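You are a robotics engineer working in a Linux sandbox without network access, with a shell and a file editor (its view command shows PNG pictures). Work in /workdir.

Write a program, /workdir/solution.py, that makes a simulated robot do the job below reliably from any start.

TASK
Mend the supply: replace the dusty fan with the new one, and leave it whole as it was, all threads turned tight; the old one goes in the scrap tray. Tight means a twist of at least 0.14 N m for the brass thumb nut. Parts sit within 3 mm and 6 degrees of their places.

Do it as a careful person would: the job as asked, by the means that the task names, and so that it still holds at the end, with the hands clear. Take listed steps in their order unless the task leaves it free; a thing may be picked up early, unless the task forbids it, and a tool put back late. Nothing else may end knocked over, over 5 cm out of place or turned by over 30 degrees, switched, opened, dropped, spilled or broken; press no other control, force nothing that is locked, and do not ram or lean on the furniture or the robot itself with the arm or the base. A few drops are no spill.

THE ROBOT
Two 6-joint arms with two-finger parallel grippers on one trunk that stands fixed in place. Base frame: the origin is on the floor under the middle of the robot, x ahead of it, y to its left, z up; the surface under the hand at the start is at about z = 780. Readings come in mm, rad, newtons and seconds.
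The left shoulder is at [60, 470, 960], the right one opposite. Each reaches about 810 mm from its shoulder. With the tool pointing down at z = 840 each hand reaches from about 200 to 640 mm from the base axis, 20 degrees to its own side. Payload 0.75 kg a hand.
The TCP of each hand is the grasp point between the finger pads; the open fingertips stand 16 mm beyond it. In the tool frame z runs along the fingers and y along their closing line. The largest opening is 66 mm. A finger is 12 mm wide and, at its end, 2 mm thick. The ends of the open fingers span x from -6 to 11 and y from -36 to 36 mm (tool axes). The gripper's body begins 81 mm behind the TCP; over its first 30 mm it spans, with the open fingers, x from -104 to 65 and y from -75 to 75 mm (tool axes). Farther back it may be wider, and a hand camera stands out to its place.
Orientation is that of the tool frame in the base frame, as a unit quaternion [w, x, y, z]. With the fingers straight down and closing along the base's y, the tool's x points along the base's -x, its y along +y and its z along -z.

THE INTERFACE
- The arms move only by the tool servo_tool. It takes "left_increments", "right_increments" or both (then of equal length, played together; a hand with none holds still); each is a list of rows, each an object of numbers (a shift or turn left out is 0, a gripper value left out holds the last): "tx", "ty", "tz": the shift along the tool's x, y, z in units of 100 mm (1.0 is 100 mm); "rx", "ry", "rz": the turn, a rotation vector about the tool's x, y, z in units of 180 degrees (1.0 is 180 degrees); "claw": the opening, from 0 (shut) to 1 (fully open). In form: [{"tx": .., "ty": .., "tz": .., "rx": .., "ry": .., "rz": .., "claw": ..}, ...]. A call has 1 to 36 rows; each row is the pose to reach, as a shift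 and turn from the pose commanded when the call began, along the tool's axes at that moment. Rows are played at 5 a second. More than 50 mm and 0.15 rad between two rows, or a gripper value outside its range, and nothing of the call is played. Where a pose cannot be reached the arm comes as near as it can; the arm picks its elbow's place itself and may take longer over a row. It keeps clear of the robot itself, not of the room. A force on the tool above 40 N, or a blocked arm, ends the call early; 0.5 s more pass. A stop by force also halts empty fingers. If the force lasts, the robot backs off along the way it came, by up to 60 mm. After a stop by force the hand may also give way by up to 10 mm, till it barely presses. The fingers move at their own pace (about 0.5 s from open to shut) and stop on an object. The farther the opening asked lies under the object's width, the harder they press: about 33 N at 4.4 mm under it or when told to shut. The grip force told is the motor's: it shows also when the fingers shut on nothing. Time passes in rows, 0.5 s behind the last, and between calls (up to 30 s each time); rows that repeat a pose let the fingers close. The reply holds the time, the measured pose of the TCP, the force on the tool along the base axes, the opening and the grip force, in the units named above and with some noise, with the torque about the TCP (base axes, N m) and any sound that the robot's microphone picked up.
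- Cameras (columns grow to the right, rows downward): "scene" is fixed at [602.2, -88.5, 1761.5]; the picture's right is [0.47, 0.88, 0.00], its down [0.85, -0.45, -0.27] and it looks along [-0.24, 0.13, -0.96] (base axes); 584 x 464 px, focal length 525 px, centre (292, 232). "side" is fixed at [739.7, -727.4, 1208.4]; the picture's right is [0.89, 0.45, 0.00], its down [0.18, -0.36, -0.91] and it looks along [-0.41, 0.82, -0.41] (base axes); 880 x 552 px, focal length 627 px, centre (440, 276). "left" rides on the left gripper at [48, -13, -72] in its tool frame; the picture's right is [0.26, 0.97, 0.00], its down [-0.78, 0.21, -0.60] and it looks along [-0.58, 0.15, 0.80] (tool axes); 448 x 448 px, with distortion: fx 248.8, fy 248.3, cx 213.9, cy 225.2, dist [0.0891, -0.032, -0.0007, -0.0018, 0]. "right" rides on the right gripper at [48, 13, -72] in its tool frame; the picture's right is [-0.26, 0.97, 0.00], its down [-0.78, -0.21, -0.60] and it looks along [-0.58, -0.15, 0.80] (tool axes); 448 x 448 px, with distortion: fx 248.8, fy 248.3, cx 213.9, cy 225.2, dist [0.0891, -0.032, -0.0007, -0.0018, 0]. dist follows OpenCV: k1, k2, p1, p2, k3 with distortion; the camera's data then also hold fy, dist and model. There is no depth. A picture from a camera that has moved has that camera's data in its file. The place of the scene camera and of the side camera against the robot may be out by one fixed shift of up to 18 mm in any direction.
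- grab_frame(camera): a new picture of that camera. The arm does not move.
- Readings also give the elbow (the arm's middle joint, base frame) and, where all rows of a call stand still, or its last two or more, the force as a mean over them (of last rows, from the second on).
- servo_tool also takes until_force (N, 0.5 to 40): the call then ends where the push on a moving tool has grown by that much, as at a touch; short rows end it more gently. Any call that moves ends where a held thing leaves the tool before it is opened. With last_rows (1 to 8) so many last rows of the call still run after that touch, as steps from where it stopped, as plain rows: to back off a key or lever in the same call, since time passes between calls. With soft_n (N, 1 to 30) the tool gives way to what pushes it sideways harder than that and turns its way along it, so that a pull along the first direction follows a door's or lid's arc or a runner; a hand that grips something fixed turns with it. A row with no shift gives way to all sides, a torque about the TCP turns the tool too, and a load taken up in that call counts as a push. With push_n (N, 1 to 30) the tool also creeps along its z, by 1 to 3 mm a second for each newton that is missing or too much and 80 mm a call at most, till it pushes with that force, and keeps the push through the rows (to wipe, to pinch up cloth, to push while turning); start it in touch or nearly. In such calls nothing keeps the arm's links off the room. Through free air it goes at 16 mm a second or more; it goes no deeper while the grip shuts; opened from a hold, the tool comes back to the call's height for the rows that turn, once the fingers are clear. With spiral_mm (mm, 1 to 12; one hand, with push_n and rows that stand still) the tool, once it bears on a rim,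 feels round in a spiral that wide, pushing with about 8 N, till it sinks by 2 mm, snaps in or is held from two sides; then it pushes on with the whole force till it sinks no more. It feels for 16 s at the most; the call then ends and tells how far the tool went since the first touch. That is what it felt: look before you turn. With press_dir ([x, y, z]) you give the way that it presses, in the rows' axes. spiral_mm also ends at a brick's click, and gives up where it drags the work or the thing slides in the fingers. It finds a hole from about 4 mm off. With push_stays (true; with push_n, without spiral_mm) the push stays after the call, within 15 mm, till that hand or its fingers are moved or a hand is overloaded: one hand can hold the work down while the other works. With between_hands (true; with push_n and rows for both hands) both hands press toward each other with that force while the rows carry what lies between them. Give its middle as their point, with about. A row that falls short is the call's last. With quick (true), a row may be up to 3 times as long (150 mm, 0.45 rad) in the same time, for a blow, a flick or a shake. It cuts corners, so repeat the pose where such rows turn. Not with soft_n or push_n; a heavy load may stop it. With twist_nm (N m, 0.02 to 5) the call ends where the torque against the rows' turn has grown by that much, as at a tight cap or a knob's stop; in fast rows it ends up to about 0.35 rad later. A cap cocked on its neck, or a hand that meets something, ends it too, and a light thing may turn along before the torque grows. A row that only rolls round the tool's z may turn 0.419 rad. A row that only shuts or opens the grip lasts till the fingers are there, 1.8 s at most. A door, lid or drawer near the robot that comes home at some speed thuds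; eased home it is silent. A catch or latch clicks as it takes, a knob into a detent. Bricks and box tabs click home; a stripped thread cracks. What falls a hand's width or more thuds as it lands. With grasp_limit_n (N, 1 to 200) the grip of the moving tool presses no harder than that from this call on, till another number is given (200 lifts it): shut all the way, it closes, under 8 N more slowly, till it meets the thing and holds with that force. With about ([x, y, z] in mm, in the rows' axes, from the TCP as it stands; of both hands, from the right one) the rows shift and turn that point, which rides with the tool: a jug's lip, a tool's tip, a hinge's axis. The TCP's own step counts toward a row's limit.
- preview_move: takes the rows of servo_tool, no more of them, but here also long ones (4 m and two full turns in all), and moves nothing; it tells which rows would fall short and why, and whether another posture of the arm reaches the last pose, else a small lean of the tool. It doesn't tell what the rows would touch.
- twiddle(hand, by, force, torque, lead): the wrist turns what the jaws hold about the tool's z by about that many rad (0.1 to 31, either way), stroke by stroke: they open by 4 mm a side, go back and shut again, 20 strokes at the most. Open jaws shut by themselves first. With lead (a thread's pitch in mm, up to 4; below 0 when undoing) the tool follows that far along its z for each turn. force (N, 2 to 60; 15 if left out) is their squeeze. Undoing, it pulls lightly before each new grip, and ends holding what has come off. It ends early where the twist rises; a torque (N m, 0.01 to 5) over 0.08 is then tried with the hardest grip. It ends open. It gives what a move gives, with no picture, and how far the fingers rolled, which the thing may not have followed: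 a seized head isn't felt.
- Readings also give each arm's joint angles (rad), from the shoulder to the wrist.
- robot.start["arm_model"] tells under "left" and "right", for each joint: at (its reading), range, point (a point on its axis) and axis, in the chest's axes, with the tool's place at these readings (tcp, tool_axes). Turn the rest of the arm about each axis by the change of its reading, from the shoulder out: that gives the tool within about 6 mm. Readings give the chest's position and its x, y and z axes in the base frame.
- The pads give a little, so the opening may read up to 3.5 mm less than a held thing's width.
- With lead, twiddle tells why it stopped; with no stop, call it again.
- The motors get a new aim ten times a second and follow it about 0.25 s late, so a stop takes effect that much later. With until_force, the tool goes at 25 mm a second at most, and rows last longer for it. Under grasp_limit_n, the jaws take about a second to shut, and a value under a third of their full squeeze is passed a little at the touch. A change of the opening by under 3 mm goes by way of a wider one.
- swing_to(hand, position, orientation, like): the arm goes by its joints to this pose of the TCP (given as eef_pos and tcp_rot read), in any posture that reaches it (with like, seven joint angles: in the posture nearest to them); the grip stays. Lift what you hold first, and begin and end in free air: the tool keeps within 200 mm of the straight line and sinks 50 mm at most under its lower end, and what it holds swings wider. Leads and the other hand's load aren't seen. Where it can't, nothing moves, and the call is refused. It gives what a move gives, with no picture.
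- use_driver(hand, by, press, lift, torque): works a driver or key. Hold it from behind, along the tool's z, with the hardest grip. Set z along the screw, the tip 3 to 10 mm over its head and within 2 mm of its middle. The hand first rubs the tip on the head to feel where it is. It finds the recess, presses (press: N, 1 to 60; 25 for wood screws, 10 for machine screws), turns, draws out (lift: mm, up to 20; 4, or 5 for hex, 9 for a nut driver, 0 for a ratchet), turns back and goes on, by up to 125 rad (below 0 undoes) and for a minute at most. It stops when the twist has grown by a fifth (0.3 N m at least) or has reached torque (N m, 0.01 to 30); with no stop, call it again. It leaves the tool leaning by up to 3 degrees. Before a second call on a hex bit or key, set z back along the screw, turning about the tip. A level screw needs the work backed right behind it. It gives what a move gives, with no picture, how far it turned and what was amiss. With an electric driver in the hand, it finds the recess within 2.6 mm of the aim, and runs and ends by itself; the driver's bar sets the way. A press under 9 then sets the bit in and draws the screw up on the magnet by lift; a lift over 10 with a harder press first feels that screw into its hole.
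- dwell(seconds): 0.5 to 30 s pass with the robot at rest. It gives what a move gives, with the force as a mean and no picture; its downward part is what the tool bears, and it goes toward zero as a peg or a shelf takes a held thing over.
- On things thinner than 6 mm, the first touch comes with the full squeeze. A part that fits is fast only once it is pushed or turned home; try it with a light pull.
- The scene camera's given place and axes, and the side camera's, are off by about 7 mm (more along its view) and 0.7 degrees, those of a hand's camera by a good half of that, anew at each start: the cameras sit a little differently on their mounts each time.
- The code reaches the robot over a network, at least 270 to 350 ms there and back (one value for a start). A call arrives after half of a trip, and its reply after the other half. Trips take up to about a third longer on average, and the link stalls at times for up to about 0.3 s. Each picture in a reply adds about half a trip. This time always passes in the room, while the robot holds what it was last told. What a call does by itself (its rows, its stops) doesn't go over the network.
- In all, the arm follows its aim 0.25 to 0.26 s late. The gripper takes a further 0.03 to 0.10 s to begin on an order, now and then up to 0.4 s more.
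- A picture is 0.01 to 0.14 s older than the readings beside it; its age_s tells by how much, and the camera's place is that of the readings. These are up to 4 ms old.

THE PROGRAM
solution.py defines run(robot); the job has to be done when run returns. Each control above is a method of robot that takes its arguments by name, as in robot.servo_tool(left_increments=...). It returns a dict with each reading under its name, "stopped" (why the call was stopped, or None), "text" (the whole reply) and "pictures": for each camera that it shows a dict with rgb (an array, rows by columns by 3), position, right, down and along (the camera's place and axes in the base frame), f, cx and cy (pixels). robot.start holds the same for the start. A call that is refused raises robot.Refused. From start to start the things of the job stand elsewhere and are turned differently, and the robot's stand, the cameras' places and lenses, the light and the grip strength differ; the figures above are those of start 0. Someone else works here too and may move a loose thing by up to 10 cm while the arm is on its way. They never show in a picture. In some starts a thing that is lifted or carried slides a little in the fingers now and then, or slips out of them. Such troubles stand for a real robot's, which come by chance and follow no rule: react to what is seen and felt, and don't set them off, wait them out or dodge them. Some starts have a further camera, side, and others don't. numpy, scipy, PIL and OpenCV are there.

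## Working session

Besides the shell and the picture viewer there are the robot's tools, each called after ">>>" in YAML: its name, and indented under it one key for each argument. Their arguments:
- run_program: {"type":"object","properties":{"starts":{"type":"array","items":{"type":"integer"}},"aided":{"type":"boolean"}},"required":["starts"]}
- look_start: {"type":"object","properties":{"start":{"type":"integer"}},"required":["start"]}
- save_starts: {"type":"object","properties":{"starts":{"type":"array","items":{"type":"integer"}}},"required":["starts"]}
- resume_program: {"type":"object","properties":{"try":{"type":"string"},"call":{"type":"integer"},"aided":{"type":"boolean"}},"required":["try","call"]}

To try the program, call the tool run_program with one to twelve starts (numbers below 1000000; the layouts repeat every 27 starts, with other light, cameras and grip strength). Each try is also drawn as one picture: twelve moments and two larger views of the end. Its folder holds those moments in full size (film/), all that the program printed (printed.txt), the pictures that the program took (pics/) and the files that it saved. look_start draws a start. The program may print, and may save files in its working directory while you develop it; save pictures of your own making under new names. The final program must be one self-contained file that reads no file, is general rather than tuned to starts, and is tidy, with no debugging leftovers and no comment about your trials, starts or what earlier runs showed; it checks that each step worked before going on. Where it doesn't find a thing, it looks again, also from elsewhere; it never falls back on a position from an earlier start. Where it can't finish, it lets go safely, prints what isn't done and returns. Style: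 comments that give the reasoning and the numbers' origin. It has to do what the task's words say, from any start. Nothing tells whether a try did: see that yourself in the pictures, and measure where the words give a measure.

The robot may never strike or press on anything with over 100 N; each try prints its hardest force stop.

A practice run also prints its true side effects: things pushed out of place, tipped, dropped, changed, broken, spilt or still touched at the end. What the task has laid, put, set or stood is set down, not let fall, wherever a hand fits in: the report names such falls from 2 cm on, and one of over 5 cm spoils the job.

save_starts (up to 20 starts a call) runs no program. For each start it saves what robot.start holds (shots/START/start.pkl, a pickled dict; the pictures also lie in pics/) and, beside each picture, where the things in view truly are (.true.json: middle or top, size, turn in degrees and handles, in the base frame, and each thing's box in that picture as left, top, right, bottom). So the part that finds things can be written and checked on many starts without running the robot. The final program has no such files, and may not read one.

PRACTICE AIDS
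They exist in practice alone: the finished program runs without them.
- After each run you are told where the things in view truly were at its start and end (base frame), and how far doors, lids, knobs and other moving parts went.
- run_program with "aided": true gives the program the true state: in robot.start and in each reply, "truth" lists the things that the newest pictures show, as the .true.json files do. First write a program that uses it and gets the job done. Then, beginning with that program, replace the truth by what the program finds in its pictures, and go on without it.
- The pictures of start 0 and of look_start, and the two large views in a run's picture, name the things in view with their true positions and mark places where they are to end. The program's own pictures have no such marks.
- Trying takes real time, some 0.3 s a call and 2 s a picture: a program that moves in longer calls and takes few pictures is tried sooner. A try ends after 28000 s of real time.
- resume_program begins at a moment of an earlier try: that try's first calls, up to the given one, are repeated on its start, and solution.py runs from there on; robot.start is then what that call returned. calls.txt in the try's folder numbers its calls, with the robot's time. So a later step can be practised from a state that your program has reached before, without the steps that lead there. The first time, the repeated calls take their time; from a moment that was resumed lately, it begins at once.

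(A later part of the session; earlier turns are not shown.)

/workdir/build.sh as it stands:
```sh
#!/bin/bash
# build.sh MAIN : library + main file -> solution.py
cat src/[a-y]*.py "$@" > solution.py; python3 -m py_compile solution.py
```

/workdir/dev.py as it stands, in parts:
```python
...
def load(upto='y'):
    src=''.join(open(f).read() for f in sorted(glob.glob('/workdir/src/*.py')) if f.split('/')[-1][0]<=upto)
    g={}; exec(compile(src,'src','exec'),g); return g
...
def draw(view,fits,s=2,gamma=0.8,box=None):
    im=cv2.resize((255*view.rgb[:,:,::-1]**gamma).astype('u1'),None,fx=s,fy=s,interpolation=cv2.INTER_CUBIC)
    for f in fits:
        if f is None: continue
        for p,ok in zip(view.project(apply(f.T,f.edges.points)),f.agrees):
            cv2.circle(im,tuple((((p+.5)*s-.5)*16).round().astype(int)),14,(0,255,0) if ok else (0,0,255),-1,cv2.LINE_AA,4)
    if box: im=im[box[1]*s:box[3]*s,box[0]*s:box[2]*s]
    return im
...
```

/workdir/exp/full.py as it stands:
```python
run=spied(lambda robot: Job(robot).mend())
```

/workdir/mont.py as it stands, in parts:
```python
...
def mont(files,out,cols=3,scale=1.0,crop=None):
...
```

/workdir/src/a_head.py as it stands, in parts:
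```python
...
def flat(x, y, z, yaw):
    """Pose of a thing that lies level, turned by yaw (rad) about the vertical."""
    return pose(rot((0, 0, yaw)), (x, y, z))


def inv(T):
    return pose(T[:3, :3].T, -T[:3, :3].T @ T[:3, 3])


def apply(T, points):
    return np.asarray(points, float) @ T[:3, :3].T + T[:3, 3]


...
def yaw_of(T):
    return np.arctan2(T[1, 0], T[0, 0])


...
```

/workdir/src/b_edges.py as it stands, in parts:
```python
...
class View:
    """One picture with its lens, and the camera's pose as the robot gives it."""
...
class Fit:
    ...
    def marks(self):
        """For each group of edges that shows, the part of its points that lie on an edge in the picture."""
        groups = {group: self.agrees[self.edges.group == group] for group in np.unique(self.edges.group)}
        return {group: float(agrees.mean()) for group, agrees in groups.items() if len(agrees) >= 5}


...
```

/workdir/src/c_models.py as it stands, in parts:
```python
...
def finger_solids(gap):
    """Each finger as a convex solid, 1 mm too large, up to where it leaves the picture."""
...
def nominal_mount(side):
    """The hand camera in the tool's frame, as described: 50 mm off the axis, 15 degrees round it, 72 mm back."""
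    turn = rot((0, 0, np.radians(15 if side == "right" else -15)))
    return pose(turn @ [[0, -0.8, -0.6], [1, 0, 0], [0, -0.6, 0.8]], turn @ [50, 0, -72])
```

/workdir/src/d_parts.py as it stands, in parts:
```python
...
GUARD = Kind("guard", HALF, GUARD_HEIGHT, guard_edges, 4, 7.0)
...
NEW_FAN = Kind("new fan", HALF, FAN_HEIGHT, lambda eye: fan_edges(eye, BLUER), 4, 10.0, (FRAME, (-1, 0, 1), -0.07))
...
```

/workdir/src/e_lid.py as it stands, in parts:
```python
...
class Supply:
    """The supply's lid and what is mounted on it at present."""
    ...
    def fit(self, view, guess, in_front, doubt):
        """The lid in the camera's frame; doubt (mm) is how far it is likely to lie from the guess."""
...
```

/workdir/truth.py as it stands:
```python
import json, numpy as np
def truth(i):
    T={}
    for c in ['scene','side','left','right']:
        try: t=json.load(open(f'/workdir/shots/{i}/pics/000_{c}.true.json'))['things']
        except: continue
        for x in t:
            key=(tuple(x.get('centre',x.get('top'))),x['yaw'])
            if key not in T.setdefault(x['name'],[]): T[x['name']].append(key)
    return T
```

>>> run_program:
  starts: [128,129,130,131,132,133,134,135,136,137,138,139]

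```text
start 128: the program ran to its end; ended at 948 s after 509 calls; force stops 0; side effects: none; picture: runs/023_start128/film.png
truly, at the start (base frame, mm): power supply middle [335.0, -3.0, 822.0], turned -122.0 degrees; new fan middle [505.0, -61.0, 790.0], turned -72.0 degrees; fan guard middle [322.0, -24.0, 853.0], turned -122.0 degrees; brass thumb nut middle [316.0, 4.0, 864.0], turned -122.0 degrees; brass thumb nut middle [328.0, -52.0, 864.0], turned -122.0 degrees; dusty fan middle [322.0, -24.0, 840.0], turned -122.0 degrees; scrap top [511.0, 58.0, 784.0], turned 177.0 degrees; scrap tray middle [511.0, 58.0, 794.0], turned 177.0 degrees
truly, at the end (base frame, mm): power supply middle [330.0, -6.0, 822.0], turned -121.0 degrees; new fan middle [318.0, -28.0, 840.0], turned -121.0 degrees; fan guard middle [318.0, -28.0, 853.0], turned -121.0 degrees; brass thumb nut middle [310.0, 0.0, 864.0], turned 142.0 degrees; brass thumb nut middle [324.0, -55.0, 864.0], turned 90.0 degrees; dusty fan middle [510.0, 58.0, 794.0], turned 177.0 degrees; scrap top [511.0, 58.0, 784.0], turned 177.0 degrees
truly, parts that move: test key slides from 0 (shut) to 2 (open) mm: -0 at the start, -0 to -0 on the way, -0 at the end
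Trouble at 'put on the far nut': the thumb nut is not to be seen.
The supply is mended.

start 129: the program ran to its end; ended at 991 s after 555 calls; force stops 0; side effects: none; picture: runs/023_start129/film.png
truly, at the start (base frame, mm): power supply middle [412.0, 66.0, 822.0], turned -138.0 degrees; new fan middle [502.0, 297.0, 790.0], turned -175.0 degrees; fan guard middle [394.0, 50.0, 853.0], turned -138.0 degrees; brass thumb nut middle [395.0, 78.0, 864.0], turned -138.0 degrees; brass thumb nut middle [392.0, 22.0, 864.0], turned -138.0 degrees; dusty fan middle [394.0, 50.0, 840.0], turned -138.0 degrees; scrap top [421.0, -167.0, 784.0], turned -77.0 degrees; scrap tray middle [421.0, -167.0, 794.0], turned -77.0 degrees
truly, at the end (base frame, mm): power supply middle [406.0, 68.0, 822.0], turned -142.0 degrees; new fan middle [386.0, 52.0, 840.0], turned -142.0 degrees; fan guard middle [386.0, 52.0, 853.0], turned -142.0 degrees; brass thumb nut middle [390.0, 80.0, 864.0], turned 84.0 degrees; brass thumb nut middle [383.0, 24.0, 864.0], turned -20.0 degrees; dusty fan middle [421.0, -170.0, 794.0], turned 103.0 degrees; scrap top [421.0, -167.0, 784.0], turned -77.0 degrees; scrap tray middle [421.0, -167.0, 794.0], turned -77.0 degrees
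truly, parts that move: test key slides from 0 (shut) to 2 (open) mm: -0 at the start, -0 to -0 on the way, -0 at the end
The supply is mended.

start 130: the program ran to its end; ended at 1060 s after 530 calls; force stops 0; side effects: none; picture: runs/023_start130/film.png
truly, at the start (base frame, mm): power supply middle [344.0, -24.0, 822.0], turned -67.0 degrees; new fan middle [566.0, 144.0, 790.0], turned -153.0 degrees; fan guard middle [354.0, -47.0, 853.0], turned -67.0 degrees; brass thumb nut middle [328.0, -36.0, 864.0], turned -67.0 degrees; brass thumb nut middle [380.0, -58.0, 864.0], turned -67.0 degrees; dusty fan middle [354.0, -47.0, 840.0], turned -67.0 degrees; scrap top [497.0, -9.0, 784.0], turned -78.0 degrees; scrap tray middle [497.0, -9.0, 794.0], turned -78.0 degrees
truly, at the end (base frame, mm): power supply middle [344.0, -31.0, 822.0], turned -70.0 degrees; new fan middle [352.0, -55.0, 840.0], turned -70.0 degrees; fan guard middle [352.0, -55.0, 853.0], turned -70.0 degrees; brass thumb nut middle [327.0, -43.0, 864.0], turned 72.0 degrees; brass thumb nut middle [378.0, -67.0, 864.0], turned 109.0 degrees; dusty fan middle [481.0, -13.0, 794.0], turned -56.0 degrees; scrap top [497.0, -9.0, 784.0], turned -78.0 degrees
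truly, parts that move: test key slides from 0 (shut) to 2 (open) mm: -0 at the start, -0 to -0 on the way, -0 at the end
Trouble at 'take off the guard': the guard slipped out of the right hand.
The supply is mended.

start 131: the program ran to its end; ended at 943 s after 504 calls; force stops 0; side effects: none; picture: runs/023_start131/film.png
truly, at the start (base frame, mm): power supply middle [406.0, -12.0, 822.0], turned -156.0 degrees; new fan middle [374.0, 299.0, 790.0], turned 115.0 degrees; fan guard middle [383.0, -22.0, 853.0], turned -156.0 degrees; brass thumb nut middle [394.0, 4.0, 864.0], turned -156.0 degrees; brass thumb nut middle [373.0, -48.0, 864.0], turned -156.0 degrees; dusty fan middle [383.0, -22.0, 840.0], turned -156.0 degrees; scrap top [436.0, -190.0, 784.0], turned -123.0 degrees; scrap tray middle [436.0, -190.0, 794.0], turned -123.0 degrees
truly, at the end (base frame, mm): power supply middle [394.0, -25.0, 822.0], turned -152.0 degrees; new fan middle [372.0, -36.0, 840.0], turned -152.0 degrees; fan guard middle [373.0, -37.0, 853.0], turned -152.0 degrees; brass thumb nut middle [380.0, -9.0, 864.0], turned -121.0 degrees; brass thumb nut middle [363.0, -63.0, 864.0], turned -49.0 degrees; dusty fan middle [436.0, -192.0, 794.0], turned 57.0 degrees; scrap top [436.0, -190.0, 784.0], turned -123.0 degrees; scrap tray middle [436.0, -190.0, 794.0], turned -123.0 degrees
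truly, parts that move: node 4 power button slides from 0 (shut) to 1 (open) mm: -0 at the start, -0 to -0 on the way, -0 at the end
The supply is mended.

start 132: the program ran to its end; ended at 990 s after 502 calls; force stops 0; side effects: none; picture: runs/023_start132/film.png
truly, at the start (base frame, mm): power supply middle [459.0, -188.0, 822.0], turned -110.0 degrees; new fan middle [563.0, 1.0, 790.0], turned -47.0 degrees; fan guard middle [451.0, -211.0, 853.0], turned -110.0 degrees; brass thumb nut middle [439.0, -186.0, 864.0], turned -110.0 degrees; brass thumb nut middle [463.0, -237.0, 864.0], turned -110.0 degrees; dusty fan middle [451.0, -211.0, 840.0], turned -110.0 degrees; scrap top [616.0, -222.0, 784.0], turned 77.0 degrees; scrap tray middle [616.0, -222.0, 794.0], turned 77.0 degrees
truly, at the end (base frame, mm): power supply middle [458.0, -189.0, 822.0], turned -110.0 degrees; new fan middle [450.0, -212.0, 840.0], turned -110.0 degrees; fan guard middle [450.0, -212.0, 853.0], turned -110.0 degrees; brass thumb nut middle [437.0, -187.0, 864.0], turned 29.0 degrees; brass thumb nut middle [461.0, -238.0, 864.0], turned 115.0 degrees; dusty fan middle [615.0, -221.0, 794.0], turned 144.0 degrees; scrap top [616.0, -222.0, 784.0], turned 77.0 degrees; scrap tray middle [616.0, -222.0, 794.0], turned 77.0 degrees
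The supply is mended.

start 133: the program ran to its end; ended at 1013 s after 557 calls; force stops 0; side effects: none; picture: runs/023_start133/film.png
truly, at the start (base frame, mm): power supply middle [484.0, 90.0, 822.0], turned -149.0 degrees; new fan middle [622.0, 176.0, 790.0], turned -87.0 degrees; fan guard middle [463.0, 78.0, 853.0], turned -149.0 degrees; brass thumb nut middle [470.0, 105.0, 864.0], turned -149.0 degrees; brass thumb nut middle [456.0, 50.0, 864.0], turned -149.0 degrees; dusty fan middle [463.0, 78.0, 840.0], turned -149.0 degrees; scrap top [357.0, -90.0, 784.0], turned 76.0 degrees; scrap tray middle [357.0, -90.0, 794.0], turned 76.0 degrees
truly, at the end (base frame, mm): power supply middle [476.0, 95.0, 822.0], turned -156.0 degrees; new fan middle [453.0, 84.0, 840.0], turned -156.0 degrees; fan guard middle [453.0, 84.0, 853.0], turned -156.0 degrees; brass thumb nut middle [463.0, 111.0, 864.0], turned 53.0 degrees; brass thumb nut middle [443.0, 58.0, 864.0], turned -113.0 degrees; dusty fan middle [355.0, -102.0, 794.0], turned 76.0 degrees; scrap top [357.0, -90.0, 784.0], turned 76.0 degrees; scrap tray middle [357.0, -90.0, 794.0], turned 76.0 degrees
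truly, parts that move: node 4 power button slides from 0 (shut) to 1 (open) mm: -0 at the start, -0 to -0 on the way, -0 at the end
The supply is mended.

start 134: the program ran to its end; ended at 913 s after 505 calls; force stops 0; side effects: none; picture: runs/023_start134/film.png
truly, at the start (base frame, mm): power supply middle [448.0, 96.0, 822.0], turned -106.0 degrees; new fan middle [463.0, 232.0, 790.0], turned 49.0 degrees; fan guard middle [441.0, 72.0, 853.0], turned -106.0 degrees; brass thumb nut middle [427.0, 97.0, 864.0], turned -106.0 degrees; brass thumb nut middle [454.0, 48.0, 864.0], turned -106.0 degrees; dusty fan middle [441.0, 72.0, 840.0], turned -106.0 degrees; scrap top [482.0, -126.0, 784.0], turned -120.0 degrees; scrap tray middle [482.0, -126.0, 794.0], turned -120.0 degrees
truly, at the end (base frame, mm): power supply middle [427.0, 101.0, 822.0], turned -118.0 degrees; new fan middle [416.0, 79.0, 840.0], turned -118.0 degrees; fan guard middle [416.0, 80.0, 853.0], turned -118.0 degrees; brass thumb nut middle [407.0, 106.0, 864.0], turned 102.0 degrees; brass thumb nut middle [424.0, 52.0, 864.0], turned -157.0 degrees; dusty fan middle [482.0, -128.0, 794.0], turned 150.0 degrees; scrap top [482.0, -126.0, 784.0], turned -120.0 degrees; scrap tray middle [482.0, -126.0, 794.0], turned -120.0 degrees
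The supply is mended.

start 135: the program ran to its end; ended at 961 s after 519 calls; force stops 0; side effects: none; picture: runs/023_start135/film.png
truly, at the start (base frame, mm): power supply middle [368.0, -54.0, 822.0], turned -134.0 degrees; new fan middle [567.0, 233.0, 790.0], turned -159.0 degrees; fan guard middle [351.0, -71.0, 853.0], turned -134.0 degrees; brass thumb nut middle [350.0, -43.0, 864.0], turned -134.0 degrees; brass thumb nut middle [351.0, -100.0, 864.0], turned -134.0 degrees; dusty fan middle [351.0, -71.0, 840.0], turned -134.0 degrees; scrap top [492.0, -252.0, 784.0], turned -71.0 degrees; scrap tray middle [492.0, -252.0, 794.0], turned -71.0 degrees
truly, at the end (base frame, mm): power supply middle [358.0, -56.0, 822.0], turned -129.0 degrees; new fan middle [343.0, -76.0, 840.0], turned -129.0 degrees; fan guard middle [343.0, -76.0, 853.0], turned -129.0 degrees; brass thumb nut middle [340.0, -48.0, 864.0], turned -127.0 degrees; brass thumb nut middle [345.0, -104.0, 864.0], turned -175.0 degrees; dusty fan middle [491.0, -254.0, 794.0], turned 109.0 degrees; scrap top [492.0, -252.0, 784.0], turned -71.0 degrees; scrap tray middle [492.0, -252.0, 794.0], turned -71.0 degrees
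truly, parts that move: test key slides from 0 (shut) to 2 (open) mm: -0 at the start, -0 to -0 on the way, -0 at the end
Trouble at 'put on the near nut': the thumb nut is not to be seen.
The supply is mended.

start 136: the program ran to its end; ended at 1089 s after 606 calls; force stops 0; side effects: none; picture: runs/023_start136/film.png
truly, at the start (base frame, mm): power supply middle [464.0, -31.0, 822.0], turned -135.0 degrees; new fan middle [420.0, 131.0, 790.0], turned 144.0 degrees; fan guard middle [446.0, -49.0, 853.0], turned -135.0 degrees; brass thumb nut middle [446.0, -20.0, 864.0], turned -135.0 degrees; brass thumb nut middle [446.0, -77.0, 864.0], turned -135.0 degrees; dusty fan middle [446.0, -49.0, 840.0], turned -135.0 degrees; scrap top [369.0, -222.0, 784.0], turned -57.0 degrees; scrap tray middle [369.0, -222.0, 794.0], turned -57.0 degrees
truly, at the end (base frame, mm): power supply middle [444.0, -51.0, 822.0], turned -136.0 degrees; new fan middle [425.0, -68.0, 840.0], turned -136.0 degrees; fan guard middle [425.0, -68.0, 853.0], turned -136.0 degrees; brass thumb nut middle [427.0, -40.0, 864.0], turned 54.0 degrees; brass thumb nut middle [426.0, -97.0, 864.0], turned 53.0 degrees; dusty fan middle [368.0, -223.0, 794.0], turned 123.0 degrees; scrap top [370.0, -222.0, 784.0], turned -57.0 degrees; scrap tray middle [370.0, -222.0, 794.0], turned -57.0 degrees
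Trouble at 'mount the guard': the guard slipped out of the right hand.
The supply is mended.

start 137: the program ran to its end; ended at 974 s after 526 calls; force stops 0; side effects: none; picture: runs/023_start137/film.png
truly, at the start (base frame, mm): power supply middle [441.0, 145.0, 822.0], turned -108.0 degrees; new fan middle [601.0, 99.0, 790.0], turned 79.0 degrees; fan guard middle [433.0, 121.0, 853.0], turned -108.0 degrees; brass thumb nut middle [420.0, 146.0, 864.0], turned -108.0 degrees; brass thumb nut middle [446.0, 96.0, 864.0], turned -108.0 degrees; dusty fan middle [433.0, 121.0, 840.0], turned -108.0 degrees; scrap top [513.0, -25.0, 784.0], turned -89.0 degrees; scrap tray middle [513.0, -25.0, 794.0], turned -89.0 degrees
truly, at the end (base frame, mm): power supply middle [428.0, 146.0, 822.0], turned -117.0 degrees; new fan middle [417.0, 123.0, 840.0], turned -117.0 degrees; fan guard middle [417.0, 125.0, 853.0], turned -117.0 degrees; brass thumb nut middle [408.0, 150.0, 864.0], turned 107.0 degrees; brass thumb nut middle [425.0, 97.0, 864.0], turned 77.0 degrees; dusty fan middle [510.0, -28.0, 794.0], turned -134.0 degrees; scrap top [513.0, -25.0, 784.0], turned -89.0 degrees
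truly, parts that move: node 4 power button slides from 0 (shut) to 1 (open) mm: -0 at the start, -0 to -0 on the way, -0 at the end
The supply is mended.

start 138: the program ran to its end; ended at 1203 s after 667 calls; force stops 0; side effects: none; picture: runs/023_start138/film.png
truly, at the start (base frame, mm): power supply middle [493.0, 83.0, 822.0], turned -131.0 degrees; new fan middle [662.0, 143.0, 790.0], turned -126.0 degrees; fan guard middle [476.0, 64.0, 853.0], turned -131.0 degrees; brass thumb nut middle [475.0, 92.0, 864.0], turned -131.0 degrees; brass thumb nut middle [478.0, 36.0, 864.0], turned -131.0 degrees; dusty fan middle [476.0, 64.0, 840.0], turned -131.0 degrees; scrap top [549.0, -157.0, 784.0], turned -115.0 degrees; scrap tray middle [549.0, -157.0, 794.0], turned -115.0 degrees
truly, at the end (base frame, mm): power supply middle [448.0, 103.0, 822.0], turned -139.0 degrees; new fan middle [430.0, 87.0, 840.0], turned -138.0 degrees; fan guard middle [429.0, 87.0, 853.0], turned -139.0 degrees; brass thumb nut middle [431.0, 115.0, 864.0], turned 86.0 degrees; brass thumb nut middle [427.0, 59.0, 864.0], turned -90.0 degrees; dusty fan middle [542.0, -156.0, 794.0], turned 65.0 degrees; scrap top [549.0, -157.0, 784.0], turned -115.0 degrees; scrap tray middle [549.0, -157.0, 794.0], turned -115.0 degrees
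truly, parts that move: test key slides from 0 (shut) to 2 (open) mm: -0 at the start, -0 to -0 on the way, -0 at the end
Trouble at 'put the supply back in its place': the supply is not to be seen.
The supply is mended.

start 139: the program ran to its end; ended at 873 s after 374 calls; force stops 0; side effects: none; picture: runs/023_start139/film.png
truly, at the start (base frame, mm): power supply middle [392.0, -16.0, 822.0], turned -114.0 degrees; new fan middle [614.0, 200.0, 790.0], turned -148.0 degrees; fan guard middle [382.0, -38.0, 853.0], turned -114.0 degrees; brass thumb nut middle [372.0, -12.0, 864.0], turned -114.0 degrees; brass thumb nut middle [391.0, -65.0, 864.0], turned -114.0 degrees; dusty fan middle [382.0, -38.0, 840.0], turned -114.0 degrees; scrap top [569.0, -55.0, 784.0], turned 150.0 degrees; scrap tray middle [569.0, -55.0, 794.0], turned 150.0 degrees
truly, at the end (base frame, mm): power supply middle [389.0, -17.0, 822.0], turned -113.0 degrees; new fan middle [384.0, 135.0, 790.0], turned -59.0 degrees; fan guard middle [384.0, -253.0, 783.0], turned -111.0 degrees; brass thumb nut middle [356.0, -162.0, 787.0], turned -87.0 degrees; brass thumb nut middle [436.0, -172.0, 787.0], turned 10.0 degrees; dusty fan middle [566.0, -52.0, 794.0], turned -29.0 degrees; scrap top [569.0, -55.0, 784.0], turned 150.0 degrees
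truly, parts that move: test key slides from 0 (shut) to 2 (open) mm: -0 at the start, -0 to -0 on the way, -0 at the end
Trouble at 'mount the new fan': the new fan lies otherwise than it seemed.
Trouble at 'mount the new fan': the new fan lies otherwise than it seemed.
Trouble at 'mount the new fan': the new fan lies otherwise than it seemed.
Trouble at 'mount the new fan': the new fan lies otherwise than it seemed.
Trouble at 'mount the new fan': the new fan lies otherwise than it seemed.
Trouble at 'mount the new fan': the new fan lies otherwise than it seemed.
Trouble at 'mount the new fan': the new fan lies otherwise than it seemed.
Not done: mount the new fan, mount the guard, put on the near nut, put on the far nut, tighten the far nut, tighten the near nut.
```

```bash
cd /workdir && cp solution.py solution_023.py && ./build.sh exp/spy.py exp/full.py && ls runs/023_start138; head -5 runs/023_start138/calls.txt; tail -32 runs/023_start138/calls.txt | cut -c1-120
```

```text
calls.txt
film
film.png
pics
printed.txt
solution.py
1 1.8 s swing_to
2 4.0 s swing_to
3 4.3 s grab_frame
4 4.9 s grab_frame
5 6.3 s grab_frame
636 1133.8 s grab_frame
637 1138.2 s servo_tool
638 1139.7 s servo_tool
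639 1141.0 s servo_tool
640 1150.1 s servo_tool
641 1152.1 s servo_tool
642 1152.4 s grab_frame
643 1156.8 s servo_tool
644 1157.8 s swing_to
645 1159.5 s servo_tool
646 1159.9 s grab_frame
647 1161.9 s servo_tool
648 1165.2 s servo_tool
649 1165.6 s grab_frame
650 1168.0 s servo_tool
651 1168.3 s grab_frame
652 1171.0 s servo_tool
653 1171.4 s grab_frame
654 1173.3 s servo_tool
655 1173.6 s grab_frame
656 1175.5 s servo_tool
657 1175.8 s grab_frame
658 1177.8 s servo_tool
659 1182.5 s servo_tool
660 1184.1 s servo_tool
661 1185.6 s servo_tool
662 1188.5 s servo_tool
663 1188.8 s grab_frame
664 1192.0 s grab_frame
665 1196.7 s servo_tool
666 1198.4 s servo_tool
667 1202.9 s servo_tool
```

>>> run_program:
  starts: [138,139]
  aided: true

```text
start 138: the program ran to its end; ended at 1223 s after 686 calls; force stops 0; side effects: none; picture: runs/024_start138/film.png
truly, at the start (base frame, mm): power supply middle [493.0, 83.0, 822.0], turned -131.0 degrees; new fan middle [662.0, 143.0, 790.0], turned -126.0 degrees; fan guard middle [476.0, 64.0, 853.0], turned -131.0 degrees; brass thumb nut middle [475.0, 92.0, 864.0], turned -131.0 degrees; brass thumb nut middle [478.0, 36.0, 864.0], turned -131.0 degrees; dusty fan middle [476.0, 64.0, 840.0], turned -131.0 degrees; scrap top [549.0, -157.0, 784.0], turned -115.0 degrees; scrap tray middle [549.0, -157.0, 794.0], turned -115.0 degrees
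truly, at the end (base frame, mm): power supply middle [463.0, 100.0, 822.0], turned -141.0 degrees; new fan middle [444.0, 83.0, 840.0], turned -141.0 degrees; fan guard middle [444.0, 83.0, 853.0], turned -141.0 degrees; brass thumb nut middle [447.0, 112.0, 864.0], turned 46.0 degrees; brass thumb nut middle [441.0, 56.0, 864.0], turned -95.0 degrees; dusty fan middle [543.0, -156.0, 794.0], turned 65.0 degrees; scrap top [549.0, -157.0, 784.0], turned -115.0 degrees; scrap tray middle [549.0, -157.0, 794.0], turned -115.0 degrees
truly, parts that move: test key slides from 0 (shut) to 2 (open) mm: -0 at the start, -0 to -0 on the way, -0 at the end
Trouble at 'mount the new fan': the new fan jams on the studs.
The supply is mended.

start 139: the program ran to its end; ended at 1092 s after 609 calls; force stops 0; side effects: none; picture: runs/024_start139/film.png
truly, at the start (base frame, mm): power supply middle [392.0, -16.0, 822.0], turned -114.0 degrees; new fan middle [614.0, 200.0, 790.0], turned -148.0 degrees; fan guard middle [382.0, -38.0, 853.0], turned -114.0 degrees; brass thumb nut middle [372.0, -12.0, 864.0], turned -114.0 degrees; brass thumb nut middle [391.0, -65.0, 864.0], turned -114.0 degrees; dusty fan middle [382.0, -38.0, 840.0], turned -114.0 degrees; scrap top [569.0, -55.0, 784.0], turned 150.0 degrees; scrap tray middle [569.0, -55.0, 794.0], turned 150.0 degrees
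truly, at the end (base frame, mm): power supply middle [384.0, -16.0, 822.0], turned -114.0 degrees; new fan middle [374.0, -38.0, 840.0], turned -114.0 degrees; fan guard middle [374.0, -38.0, 853.0], turned -114.0 degrees; brass thumb nut middle [364.0, -12.0, 864.0], turned -162.0 degrees; brass thumb nut middle [384.0, -65.0, 864.0], turned -4.0 degrees; dusty fan middle [567.0, -51.0, 794.0], turned -51.0 degrees; scrap top [569.0, -54.0, 784.0], turned 150.0 degrees
truly, parts that move: test key slides from 0 (shut) to 2 (open) mm: -0 at the start, -0 to -0 on the way, -0 at the end
The supply is mended.
```

```bash
cd /workdir && grep -A90 "mount  new fan" runs/024_start139/trace.txt | grep "fetch\|find\|set_down\|part new\|move" | head -40 | sed -e 's/  */ /g' | cut -c1-150; python3 - <<'E'
import json,glob
for f in sorted(glob.glob('/workdir/runs/023_start139/pics/*.json'))[-42:-20]:
    d=json.load(open(f)); print(f.split('/')[-1],[round(x) for x in d['position']],[round(x,2) for x in d['along']])
E
```

```text
 203 396.4 fetch new fan 
 203 396.4 find L new fan [593.1 218.7 910.4]
 204 400.4 move r [567. -62. 920.] miss [ 0.3 0.3 1.8 0.2 -0.2 0.1] slack 12 lead [-41 -11]
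 205 405.2 move r [ 320. -446. 1010.] miss [-0.5 -1.7 5.9 0.1 -1.5 -0.1] slack 244 lead [-30 -2]
 206 409.5 move l [593. 219. 920.] miss [-1.9 0.9 -1.4 0.1 0.4 -0.1] slack 42 lead [-36 -6]
 207 411.1 move l [593. 219. 910.] miss [-0. -0.9 0.7 -0. -0.1 0.1] slack 44 lead [-35 -5]
 208 411.1 part new fan 0.95 at [613.7 203.6 780. ] -145 tcp [ 8.8 -23.4 129.5] err [-1.6 2.4 -1.3] [('w fan', [614.0, 200.0, 790.0], -148.0, 0)]
 209 414.0 move l [593. 218. 920.] miss [ 0.8 0.4 -2. 0.3 0. 0.1] slack 40 lead [-38 -8]
 210 415.6 move l [602. 220. 920.] miss [-0.2 0.6 -0.6 0.1 0.3 -0.1] slack 29 lead [-38 -8]
 211 417.9 move l [602. 220. 862.] miss [-0.5 0. 1.7 -0.1 0.1 -0.1] slack 42 lead [-37 -6]
 212 417.9 part new fan 0.98 at [674.8 257.9 780. ] -164 tcp [80.5 17. 82.1] err [-3.6 2.9 -1.6] [('w fan', [676.0, 252.0, 790.0], -167.0, 0)]
 213 422.1 move l [602. 220. 920.] miss [ 0.4 1.2 -0.8 0. 0.1 0.1] slack 29 lead [-37 -7]
 214 425.9 move l [642. 249. 920.] miss [-0.7 -1.4 -1.3 0. 0.1 0. ] slack 33 lead [-38 -8]
 215 428.5 move l [642. 249. 857.] miss [ 1.6 0.4 -0.9 -0. -0.1 -0.2] slack 45 lead [-39 -9]
 216 428.5 part new fan 1.00 at [675.3 260.3 780. ] -163 tcp [33.8 1.6 81.7] err [ 2.3 2.6 -1.2] [('w fan', [676.0, 252.0, 790.0], -167.0, 0)]
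 217 431.4 move l [659. 255. 824.] miss [-1.5 -0.8 1.8 -0.1 -0.1 -0. ] slack 39 lead [-38 -7]
 218 431.4 part new fan 0.99 at [675.6 259.7 780. ] -163 tcp [18.8 -0.3 46.3] err [ 2.7 2.5 -1.1] [('w fan', [676.0, 252.0, 790.0], -167.0, 0)]
 219 434.4 move l [670. 258. 803.] miss [ 0.2 -0.1 -1.1 -0.3 0.1 -0.1] slack 30 lead [-38 -7]
 220 434.4 part new fan 0.99 at [675.7 259.2 780. ] -163 tcp [ 5.4 -0.4 22.1] err [ 3.1 2.5 -1.1] [('w fan', [676.0, 252.0, 790.0], -167.0, 0)]
 222 436.6 part new fan 1.00 at [675.7 258.6 780. ] -163 tcp [ 4.4 -0.2 19.4] err [ 2.9 2.5 -1.1] [('w fan', [676.0, 252.0, 790.0], -167.0, 0)]
 224 442.2 move l [673. 258. 845.] miss [-0.6 0.3 -2.9 -0.1 0.2 0.1] slack 26 lead [-40 -9]
 224 442.2 set_down L [338.4 95.3 780. ] 66.0
 225 445.0 move l [672. 258. 920.] miss [-2.6 1.2 -4.2 0. 0.5 0.1] slack 15 lead [-42 -11]
 226 449.3 move l [334. 94. 920.] miss [-1.4 -1.6 6. -0.6 -0.4 -0.2] slack 139 lead [-34 -5]
 227 451.9 move l [334. 94. 844.] miss [ 1. -0.2 0.8 -0.3 -0.1 -0.1] slack 157 lead [-34 -5]
 229 455.5 move l [334. 94. 806.] miss [ 1.4 0.8 1.3 -0.1 -0.2 0.2] slack 161 lead [-34 -5]
 234 464.3 move l [335. 94. 843.] miss [ 0.7 0.8 0.8 -0.2 -0. 0.2] slack 157 lead [-33 -4]
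 235 464.3 part new fan 0.93 at [338. 95.9 780. ] -163 tcp [ 2.5 -0. 60.8] err [-0.5 1.4 -0.7] [('w fan', [335.0, 88.0, 790.0], -167.0, 0)]
 235 464.3 fetch new fan 
 235 464.3 find R new fan [290.3 81.1 904.6]
 236 468.3 move l [336. 95. 920.] miss [ 0.4 0.2 0.7 -0.1 -0. -0.1] slack 139 lead [-31 -3]
 237 472.7 move l [ 320. 446. 1010.] miss [-1.4 1.4 -0.1 0.2 -0. 0.1] slack 244 lead [-29 0]
 238 478.2 move r [290. 81. 920.] miss [-3. 1. -3.9 -0.5 0.4 -0.1] slack 35 lead [-32 -5]
 239 479.8 move r [290. 81. 905.] miss [-2. -0.3 -3.4 -0.2 0.2 0.1] slack 40 lead [-32 -5]
 240 479.8 part new fan 0.73 at [339.5 77.1 780. ] -170 tcp [ 49.7 -12.9 118.2] err [-0. -3.2 -1.2] [('w fan', [335.0, 88.0, 790.0], -167.0, 0)]
 241 483.2 move r [288. 81. 920.] miss [ 0.6 0.1 -1.9 -0.1 0.2 0.1] slack 35 lead [-34 -6]
 242 485.0 move r [310. 72. 920.] miss [ 0.7 -0.7 -1.9 -0.2 -0. -0.2] slack 30 lead [-36 -8]
 243 487.5 move r [310. 72. 859.] miss [-0.8 0.4 0.1 0.3 -0.1 -0.1] slack 43 lead [-35 -8]
 244 487.5 part new fan 0.80 at [339.5 77.6 780. ] -170 tcp [30.4 0.1 79.5] err [ 0.4 -3.1 -1.2] [('w fan', [335.0, 88.0, 790.0], -167.0, 0)]
 245 491.1 move r [325. 75. 825.] miss [-0.3 1.5 3.1 0.4 -0.1 0.1] slack 38 lead [-33 -4]
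239_right.json [521, -119, 896] [0.54, 0.67, -0.51]
245_left.json [541, 279, 959] [0.56, -0.61, -0.56]
249_left.json [554, 270, 921] [0.55, -0.57, -0.62]
251_left.json [564, 261, 885] [0.54, -0.57, -0.61]
253_left.json [568, 255, 863] [0.54, -0.57, -0.62]
255_left.json [566, 255, 856] [0.53, -0.57, -0.63]
257_left.json [566, 255, 855] [0.54, -0.57, -0.62]
260_left.json [568, 254, 857] [0.55, -0.57, -0.61]
266_left.json [293, 59, 906] [0.51, 0.56, -0.65]
274_left.json [292, 57, 900] [0.51, 0.57, -0.64]
279_right.json [230, 46, 952] [0.75, 0.36, -0.55]
284_right.json [234, 48, 898] [0.85, 0.31, -0.43]
287_right.json [356, -4, 999] [0.42, -0.37, -0.83]
291_left.json [360, 157, 989] [0.37, -0.44, -0.82]
296_right.json [238, 58, 916] [0.86, 0.41, -0.29]
301_left.json [363, 156, 989] [0.39, -0.45, -0.8]
306_right.json [269, 74, 877] [0.86, 0.42, -0.29]
309_right.json [351, -3, 999] [0.43, -0.36, -0.83]
313_left.json [364, 159, 989] [0.37, -0.44, -0.81]
318_right.json [239, 58, 913] [0.86, 0.41, -0.29]
323_left.json [361, 158, 988] [0.38, -0.45, -0.8]
328_right.json [269, 72, 874] [0.86, 0.41, -0.29]
```

```bash
cd /workdir && grep "slide\|push_back\|draw_near\|xx\| lid " runs/024_start138/trace.txt | sed -e 's/  */ /g' -e 's/tcp.*tilt [0-9.]*//' -e 's/err.*//' | awk '{k=$0; sub(/^[ 0-9.]*lid [0-9.]*/,"",k); if(k!=p) print; p=k}' | awk '/slide|xx|push/ || NR%12==0' | cut -c1-100; ls runs/023_start138/pics/*.png | tail -14 | tr '\n' ' '
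```

```text
 8 12.8 slide [470.1 102.3 830. ]
 43 79.6 lid 0.95  at [467. 98.] -131 
 85 153.7 on lid [45.03 20.42 31.43] rot [-0.8 0.2] [('b nut', [451.0, 111.0, 864.0], -138.0, 0), ('
 133 253.3 lid 0.98  at [467. 99.] -133 
 169 317.0 lid 0.97  at [465. 98.] -133 
 203 375.0 on lid [24.78 1.1 42.41] rot [-0.2 0.1 0.1] [('y fan', [451.0, 82.0, 882.0], -137.0, 0)]
 345 637.4 on lid [25.4 0.14 18.02] rot [ 0.1 0.1 -0.5] [('w fan', [450.0, 82.0, 858.0], -138.0, 0)]
 357 655.9 xx mount the new fan jams on the studs
 372 686.4 lid 0.98  at [466. 97.] -133 
 402 732.8 lid 0.97  at [465. 98.] -133 
 414 748.6 lid 0.94  at [465. 99.] -133 
 449 803.8 lid 0.98  at [465. 98.] -133 
 461 817.5 lid 0.98  at [465. 98.] -133 
 500 877.7 on lid [ 8.66 -20.6 57.44] rot [ 0. -1.3] [('b nut', [448.0, 107.0, 896.0], 117.0, 1), ('
 512 892.1 on lid [ 4.61 -20.57 37.6 ] rot [-0.4 0.1] [('b nut', [451.0, 110.0, 876.0], 117.0, 3), (
 535 934.3 lid 0.96  at [466. 98.] -133 
 588 1027.3 on lid [45.92 22.48 38.7 ] rot [-0.4 -0.7] [('b nut', [450.0, 112.0, 864.0], -5.0, 0), (
 614 1081.6 lid 0.96  at [459. 98.] -134 
 677 1198.8 lid 0.96  at [462. 98.] -135 
runs/023_start138/pics/681_left.png runs/023_start138/pics/683_left.png runs/023_start138/pics/685_left.png runs/023_start138/pics/687_left.png runs/023_start138/pics/692_left.png runs/023_start138/pics/698_left.png runs/023_start138/pics/703_left.png runs/023_start138/pics/706_left.png runs/023_start138/pics/708_left.png runs/023_start138/pics/710_left.png runs/023_start138/pics/712_left.png runs/023_start138/pics/714_left.png runs/023_start138/pics/720_left.png runs/023_start138/pics/721_left.png 
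```

```bash
cd /workdir && python3 - <<'E'
import json,glob,cv2,mont
ims=[]
for n in (681,687,692,698,703,706,708,714,720,721):
    f=glob.glob(f'/workdir/runs/023_start138/pics/{n}_*.png')[0]; d=json.load(open(f[:-4]+'.json')); print(n,[round(x) for x in d['position']],[round(x,2) for x in d['along']])
    im=cv2.imread(f); cv2.putText(im,str(n),(3,14),0,.5,(0,255,0)); ims.append(im)
mont.mont(ims,'v/m.png',5,0.7)
E
ls runs/023_start138/pics/*.png | tail -22 | xargs -n1 basename | tr '\n' ' '; sed -n '612,667p' runs/023_start138/calls.txt | awk '{printf "%s:%s:%s ",$1,$2,substr($4,1,2)}'
```

```text
681 [471, 87, 994] [-0.41, 0.38, -0.83]
687 [475, 84, 952] [-0.42, 0.38, -0.82]
692 [396, 140, 949] [0.53, -0.3, -0.79]
698 [402, 150, 948] [0.46, -0.42, -0.78]
703 [404, 128, 991] [0.49, -0.4, -0.77]
706 [462, 131, 988] [-0.35, -0.53, -0.77]
708 [464, 132, 960] [-0.36, -0.54, -0.76]
714 [465, 132, 932] [-0.36, -0.55, -0.76]
720 [485, 119, 971] [-0.24, -0.6, -0.76]
721 [485, 118, 972] [-0.24, -0.61, -0.76]
652_left.png 654_left.png 656_left.png 658_left.png 660_left.png 667_left.png 669_left.png 676_left.png 681_left.png 683_left.png 685_left.png 687_left.png 692_left.png 698_left.png 703_left.png 706_left.png 708_left.png 710_left.png 712_left.png 714_left.png 720_left.png 721_left.png 612:1081.1:gr 613:1085.2:se 614:1085.6:gr 615:1088.1:se 616:1089.6:se 617:1090.8:se 618:1099.3:se 619:1100.8:se 620:1101.2:gr 621:1105.9:se 622:1107.0:sw 623:1109.1:se 624:1112.2:se 625:1112.5:gr 626:1114.8:se 627:1115.2:gr 628:1117.7:se 629:1118.0:gr 630:1119.9:se 631:1120.2:gr 632:1122.0:se 633:1123.2:se 634:1130.8:se 635:1133.5:se 636:1133.8:gr 637:1138.2:se 638:1139.7:se 639:1141.0:se 640:1150.1:se 641:1152.1:se 642:1152.4:gr 643:1156.8:se 644:1157.8:sw 645:1159.5:se 646:1159.9:gr 647:1161.9:se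 648:1165.2:se 649:1165.6:gr 650:1168.0:se 651:1168.3:gr 652:1171.0:se 653:1171.4:gr 654:1173.3:se 655:1173.6:gr 656:1175.5:se 657:1175.8:gr 658:1177.8:se 659:1182.5:se 660:1184.1:se 661:1185.6:se 662:1188.5:se 663:1188.8:gr 664:1192.0:gr 665:1196.7:se 666:1198.4:se 667:1202.9:se 
```

View /workdir/v/m.png

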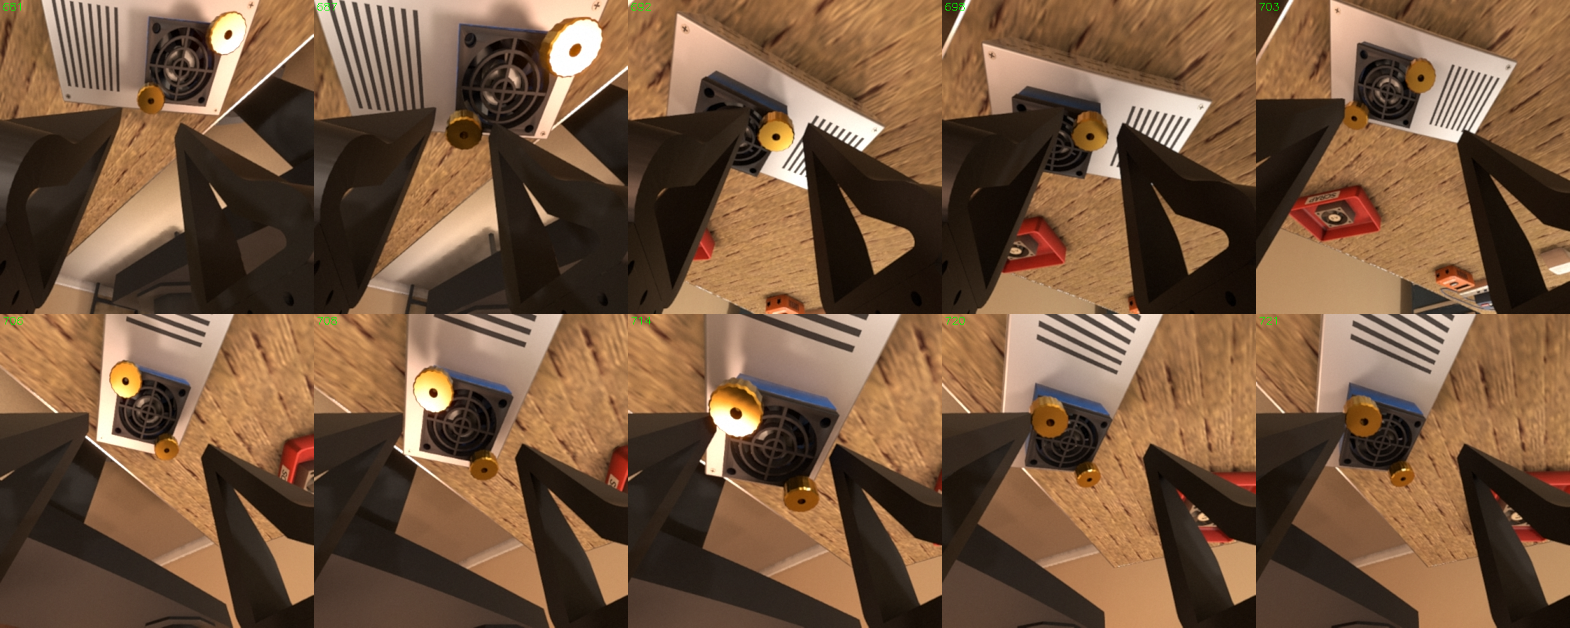

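```bash
cd /workdir && cat >> dev.py <<'E'
def rawpic(run,n):
    f=glob.glob(f'/workdir/runs/{run}/pics/{n:03d}_*.png')[0]; d=json.load(open(f[:-4]+'.json')); d['rgb']=np.array(Image.open(f).convert('RGB')); return View(d)
E
cat > t83.py <<'E'
from dev import *
S=Supply(); S.parts=[NEW_FAN,GUARD]; P=flat(455,100,830,np.radians(-138)); ims=[]
for n in (652,660,667,669,676,681,687,692,698,703,706,708,710,712,714,720,721):
    v=rawpic('023_start138',n); M=inv(nominal_mount('left')); gap=66 if n>=703 else 32
    f=S.fit(v,inv(v.given)@P,[apply(M,s) for s in finger_solids(gap)],20)
    W=v.given@f.T; Q=inv(f.T)@M
    print(n,round(f.score,2),W[:3,3].round(1),round(np.degrees(yaw_of(W))),'tilt',np.degrees(W[:2,2]).round(1),'tcp in lid',Q[:3,3].round(1),{str(k):round(x,2) for k,x in f.marks().items()} if n>714 else '')
    if n in(714,720): ims.append(draw(v,[f],s=1.5 and 2))
mont.mont(ims,'v/m.png',2,.8)
E
python3 t83.py
```

```text
652 0.78 [453.5  95.6 825.9] -141 tilt [0.6 3.7] tcp in lid [46.6 16.6 71.1] 
660 0.86 [454.   96.7 825.8] -141 tilt [0.7 3.6] tcp in lid [45.8 16.5 47.9] 
667 0.91 [447.4 100.9 825.4] -142 tilt [0.4 3.2] tcp in lid [43.5 24.2 50.4] 
669 0.89 [447.6 101.2 825.7] -142 tilt [0.5 3. ] tcp in lid [43.1 22.8 48.8] 
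676 0.89 [447.5 101.3 825.6] -142 tilt [0.5 3.2] tcp in lid [43.4 22.7 48.6] 
681 0.95 [458.5  94.6 829. ] -142 tilt [0.2 3.9] tcp in lid [  5.8 -27.5  92.3] 
687 0.93 [458.9  97.2 828.7] -141 tilt [0.1 3.6] tcp in lid [  5.6 -23.8  50.3] 
692 0.88 [452.9 100.2 828.5] -142 tilt [-0.1  3.4] tcp in lid [  3.1 -17.2  49.8] 
698 0.78 [453.6 100.6 828. ] -141 tilt [-0.6  3. ] tcp in lid [  3.2 -17.   50.6] 
703 0.94 [450.6  97.4 827.1] -142 tilt [-0.2  3.9] tcp in lid [10.   4.7 94. ] 
706 0.92 [454.5 100.1 826.2] -142 tilt [0.2 4.5] tcp in lid [30.2  2.7 90.7] 
708 0.92 [455.  101.9 826.5] -142 tilt [0.3 4.3] tcp in lid [29.3  2.2 63.6] 
710 0.92 [455.3 103.8 826.4] -142 tilt [0.1 4.1] tcp in lid [29.   0.7 37.7] 
712 0.93 [455.4 104.  826.7] -142 tilt [0.1 4.2] tcp in lid [29.1  0.  32.9] 
714 0.94 [455.3 103.8 826.7] -142 tilt [0.3 4. ] tcp in lid [28.5  2.8 35.6] 
720 0.59 [455.6  87.1 832.6] -134 tilt [ 1.1 -4.5] tcp in lid [ 3.9 15.5 71. ] {'marks': 0.67, 'side': 0.27, 'slot': 0.83, 'top': 0.24}
721 0.64 [455.7  86.7 831.9] -135 tilt [ 2.4 -6.7] tcp in lid [ 2.8 12.3 73.3] {'marks': 0.5, 'side': 0.57, 'slot': 0.85, 'top': 0.32}
```

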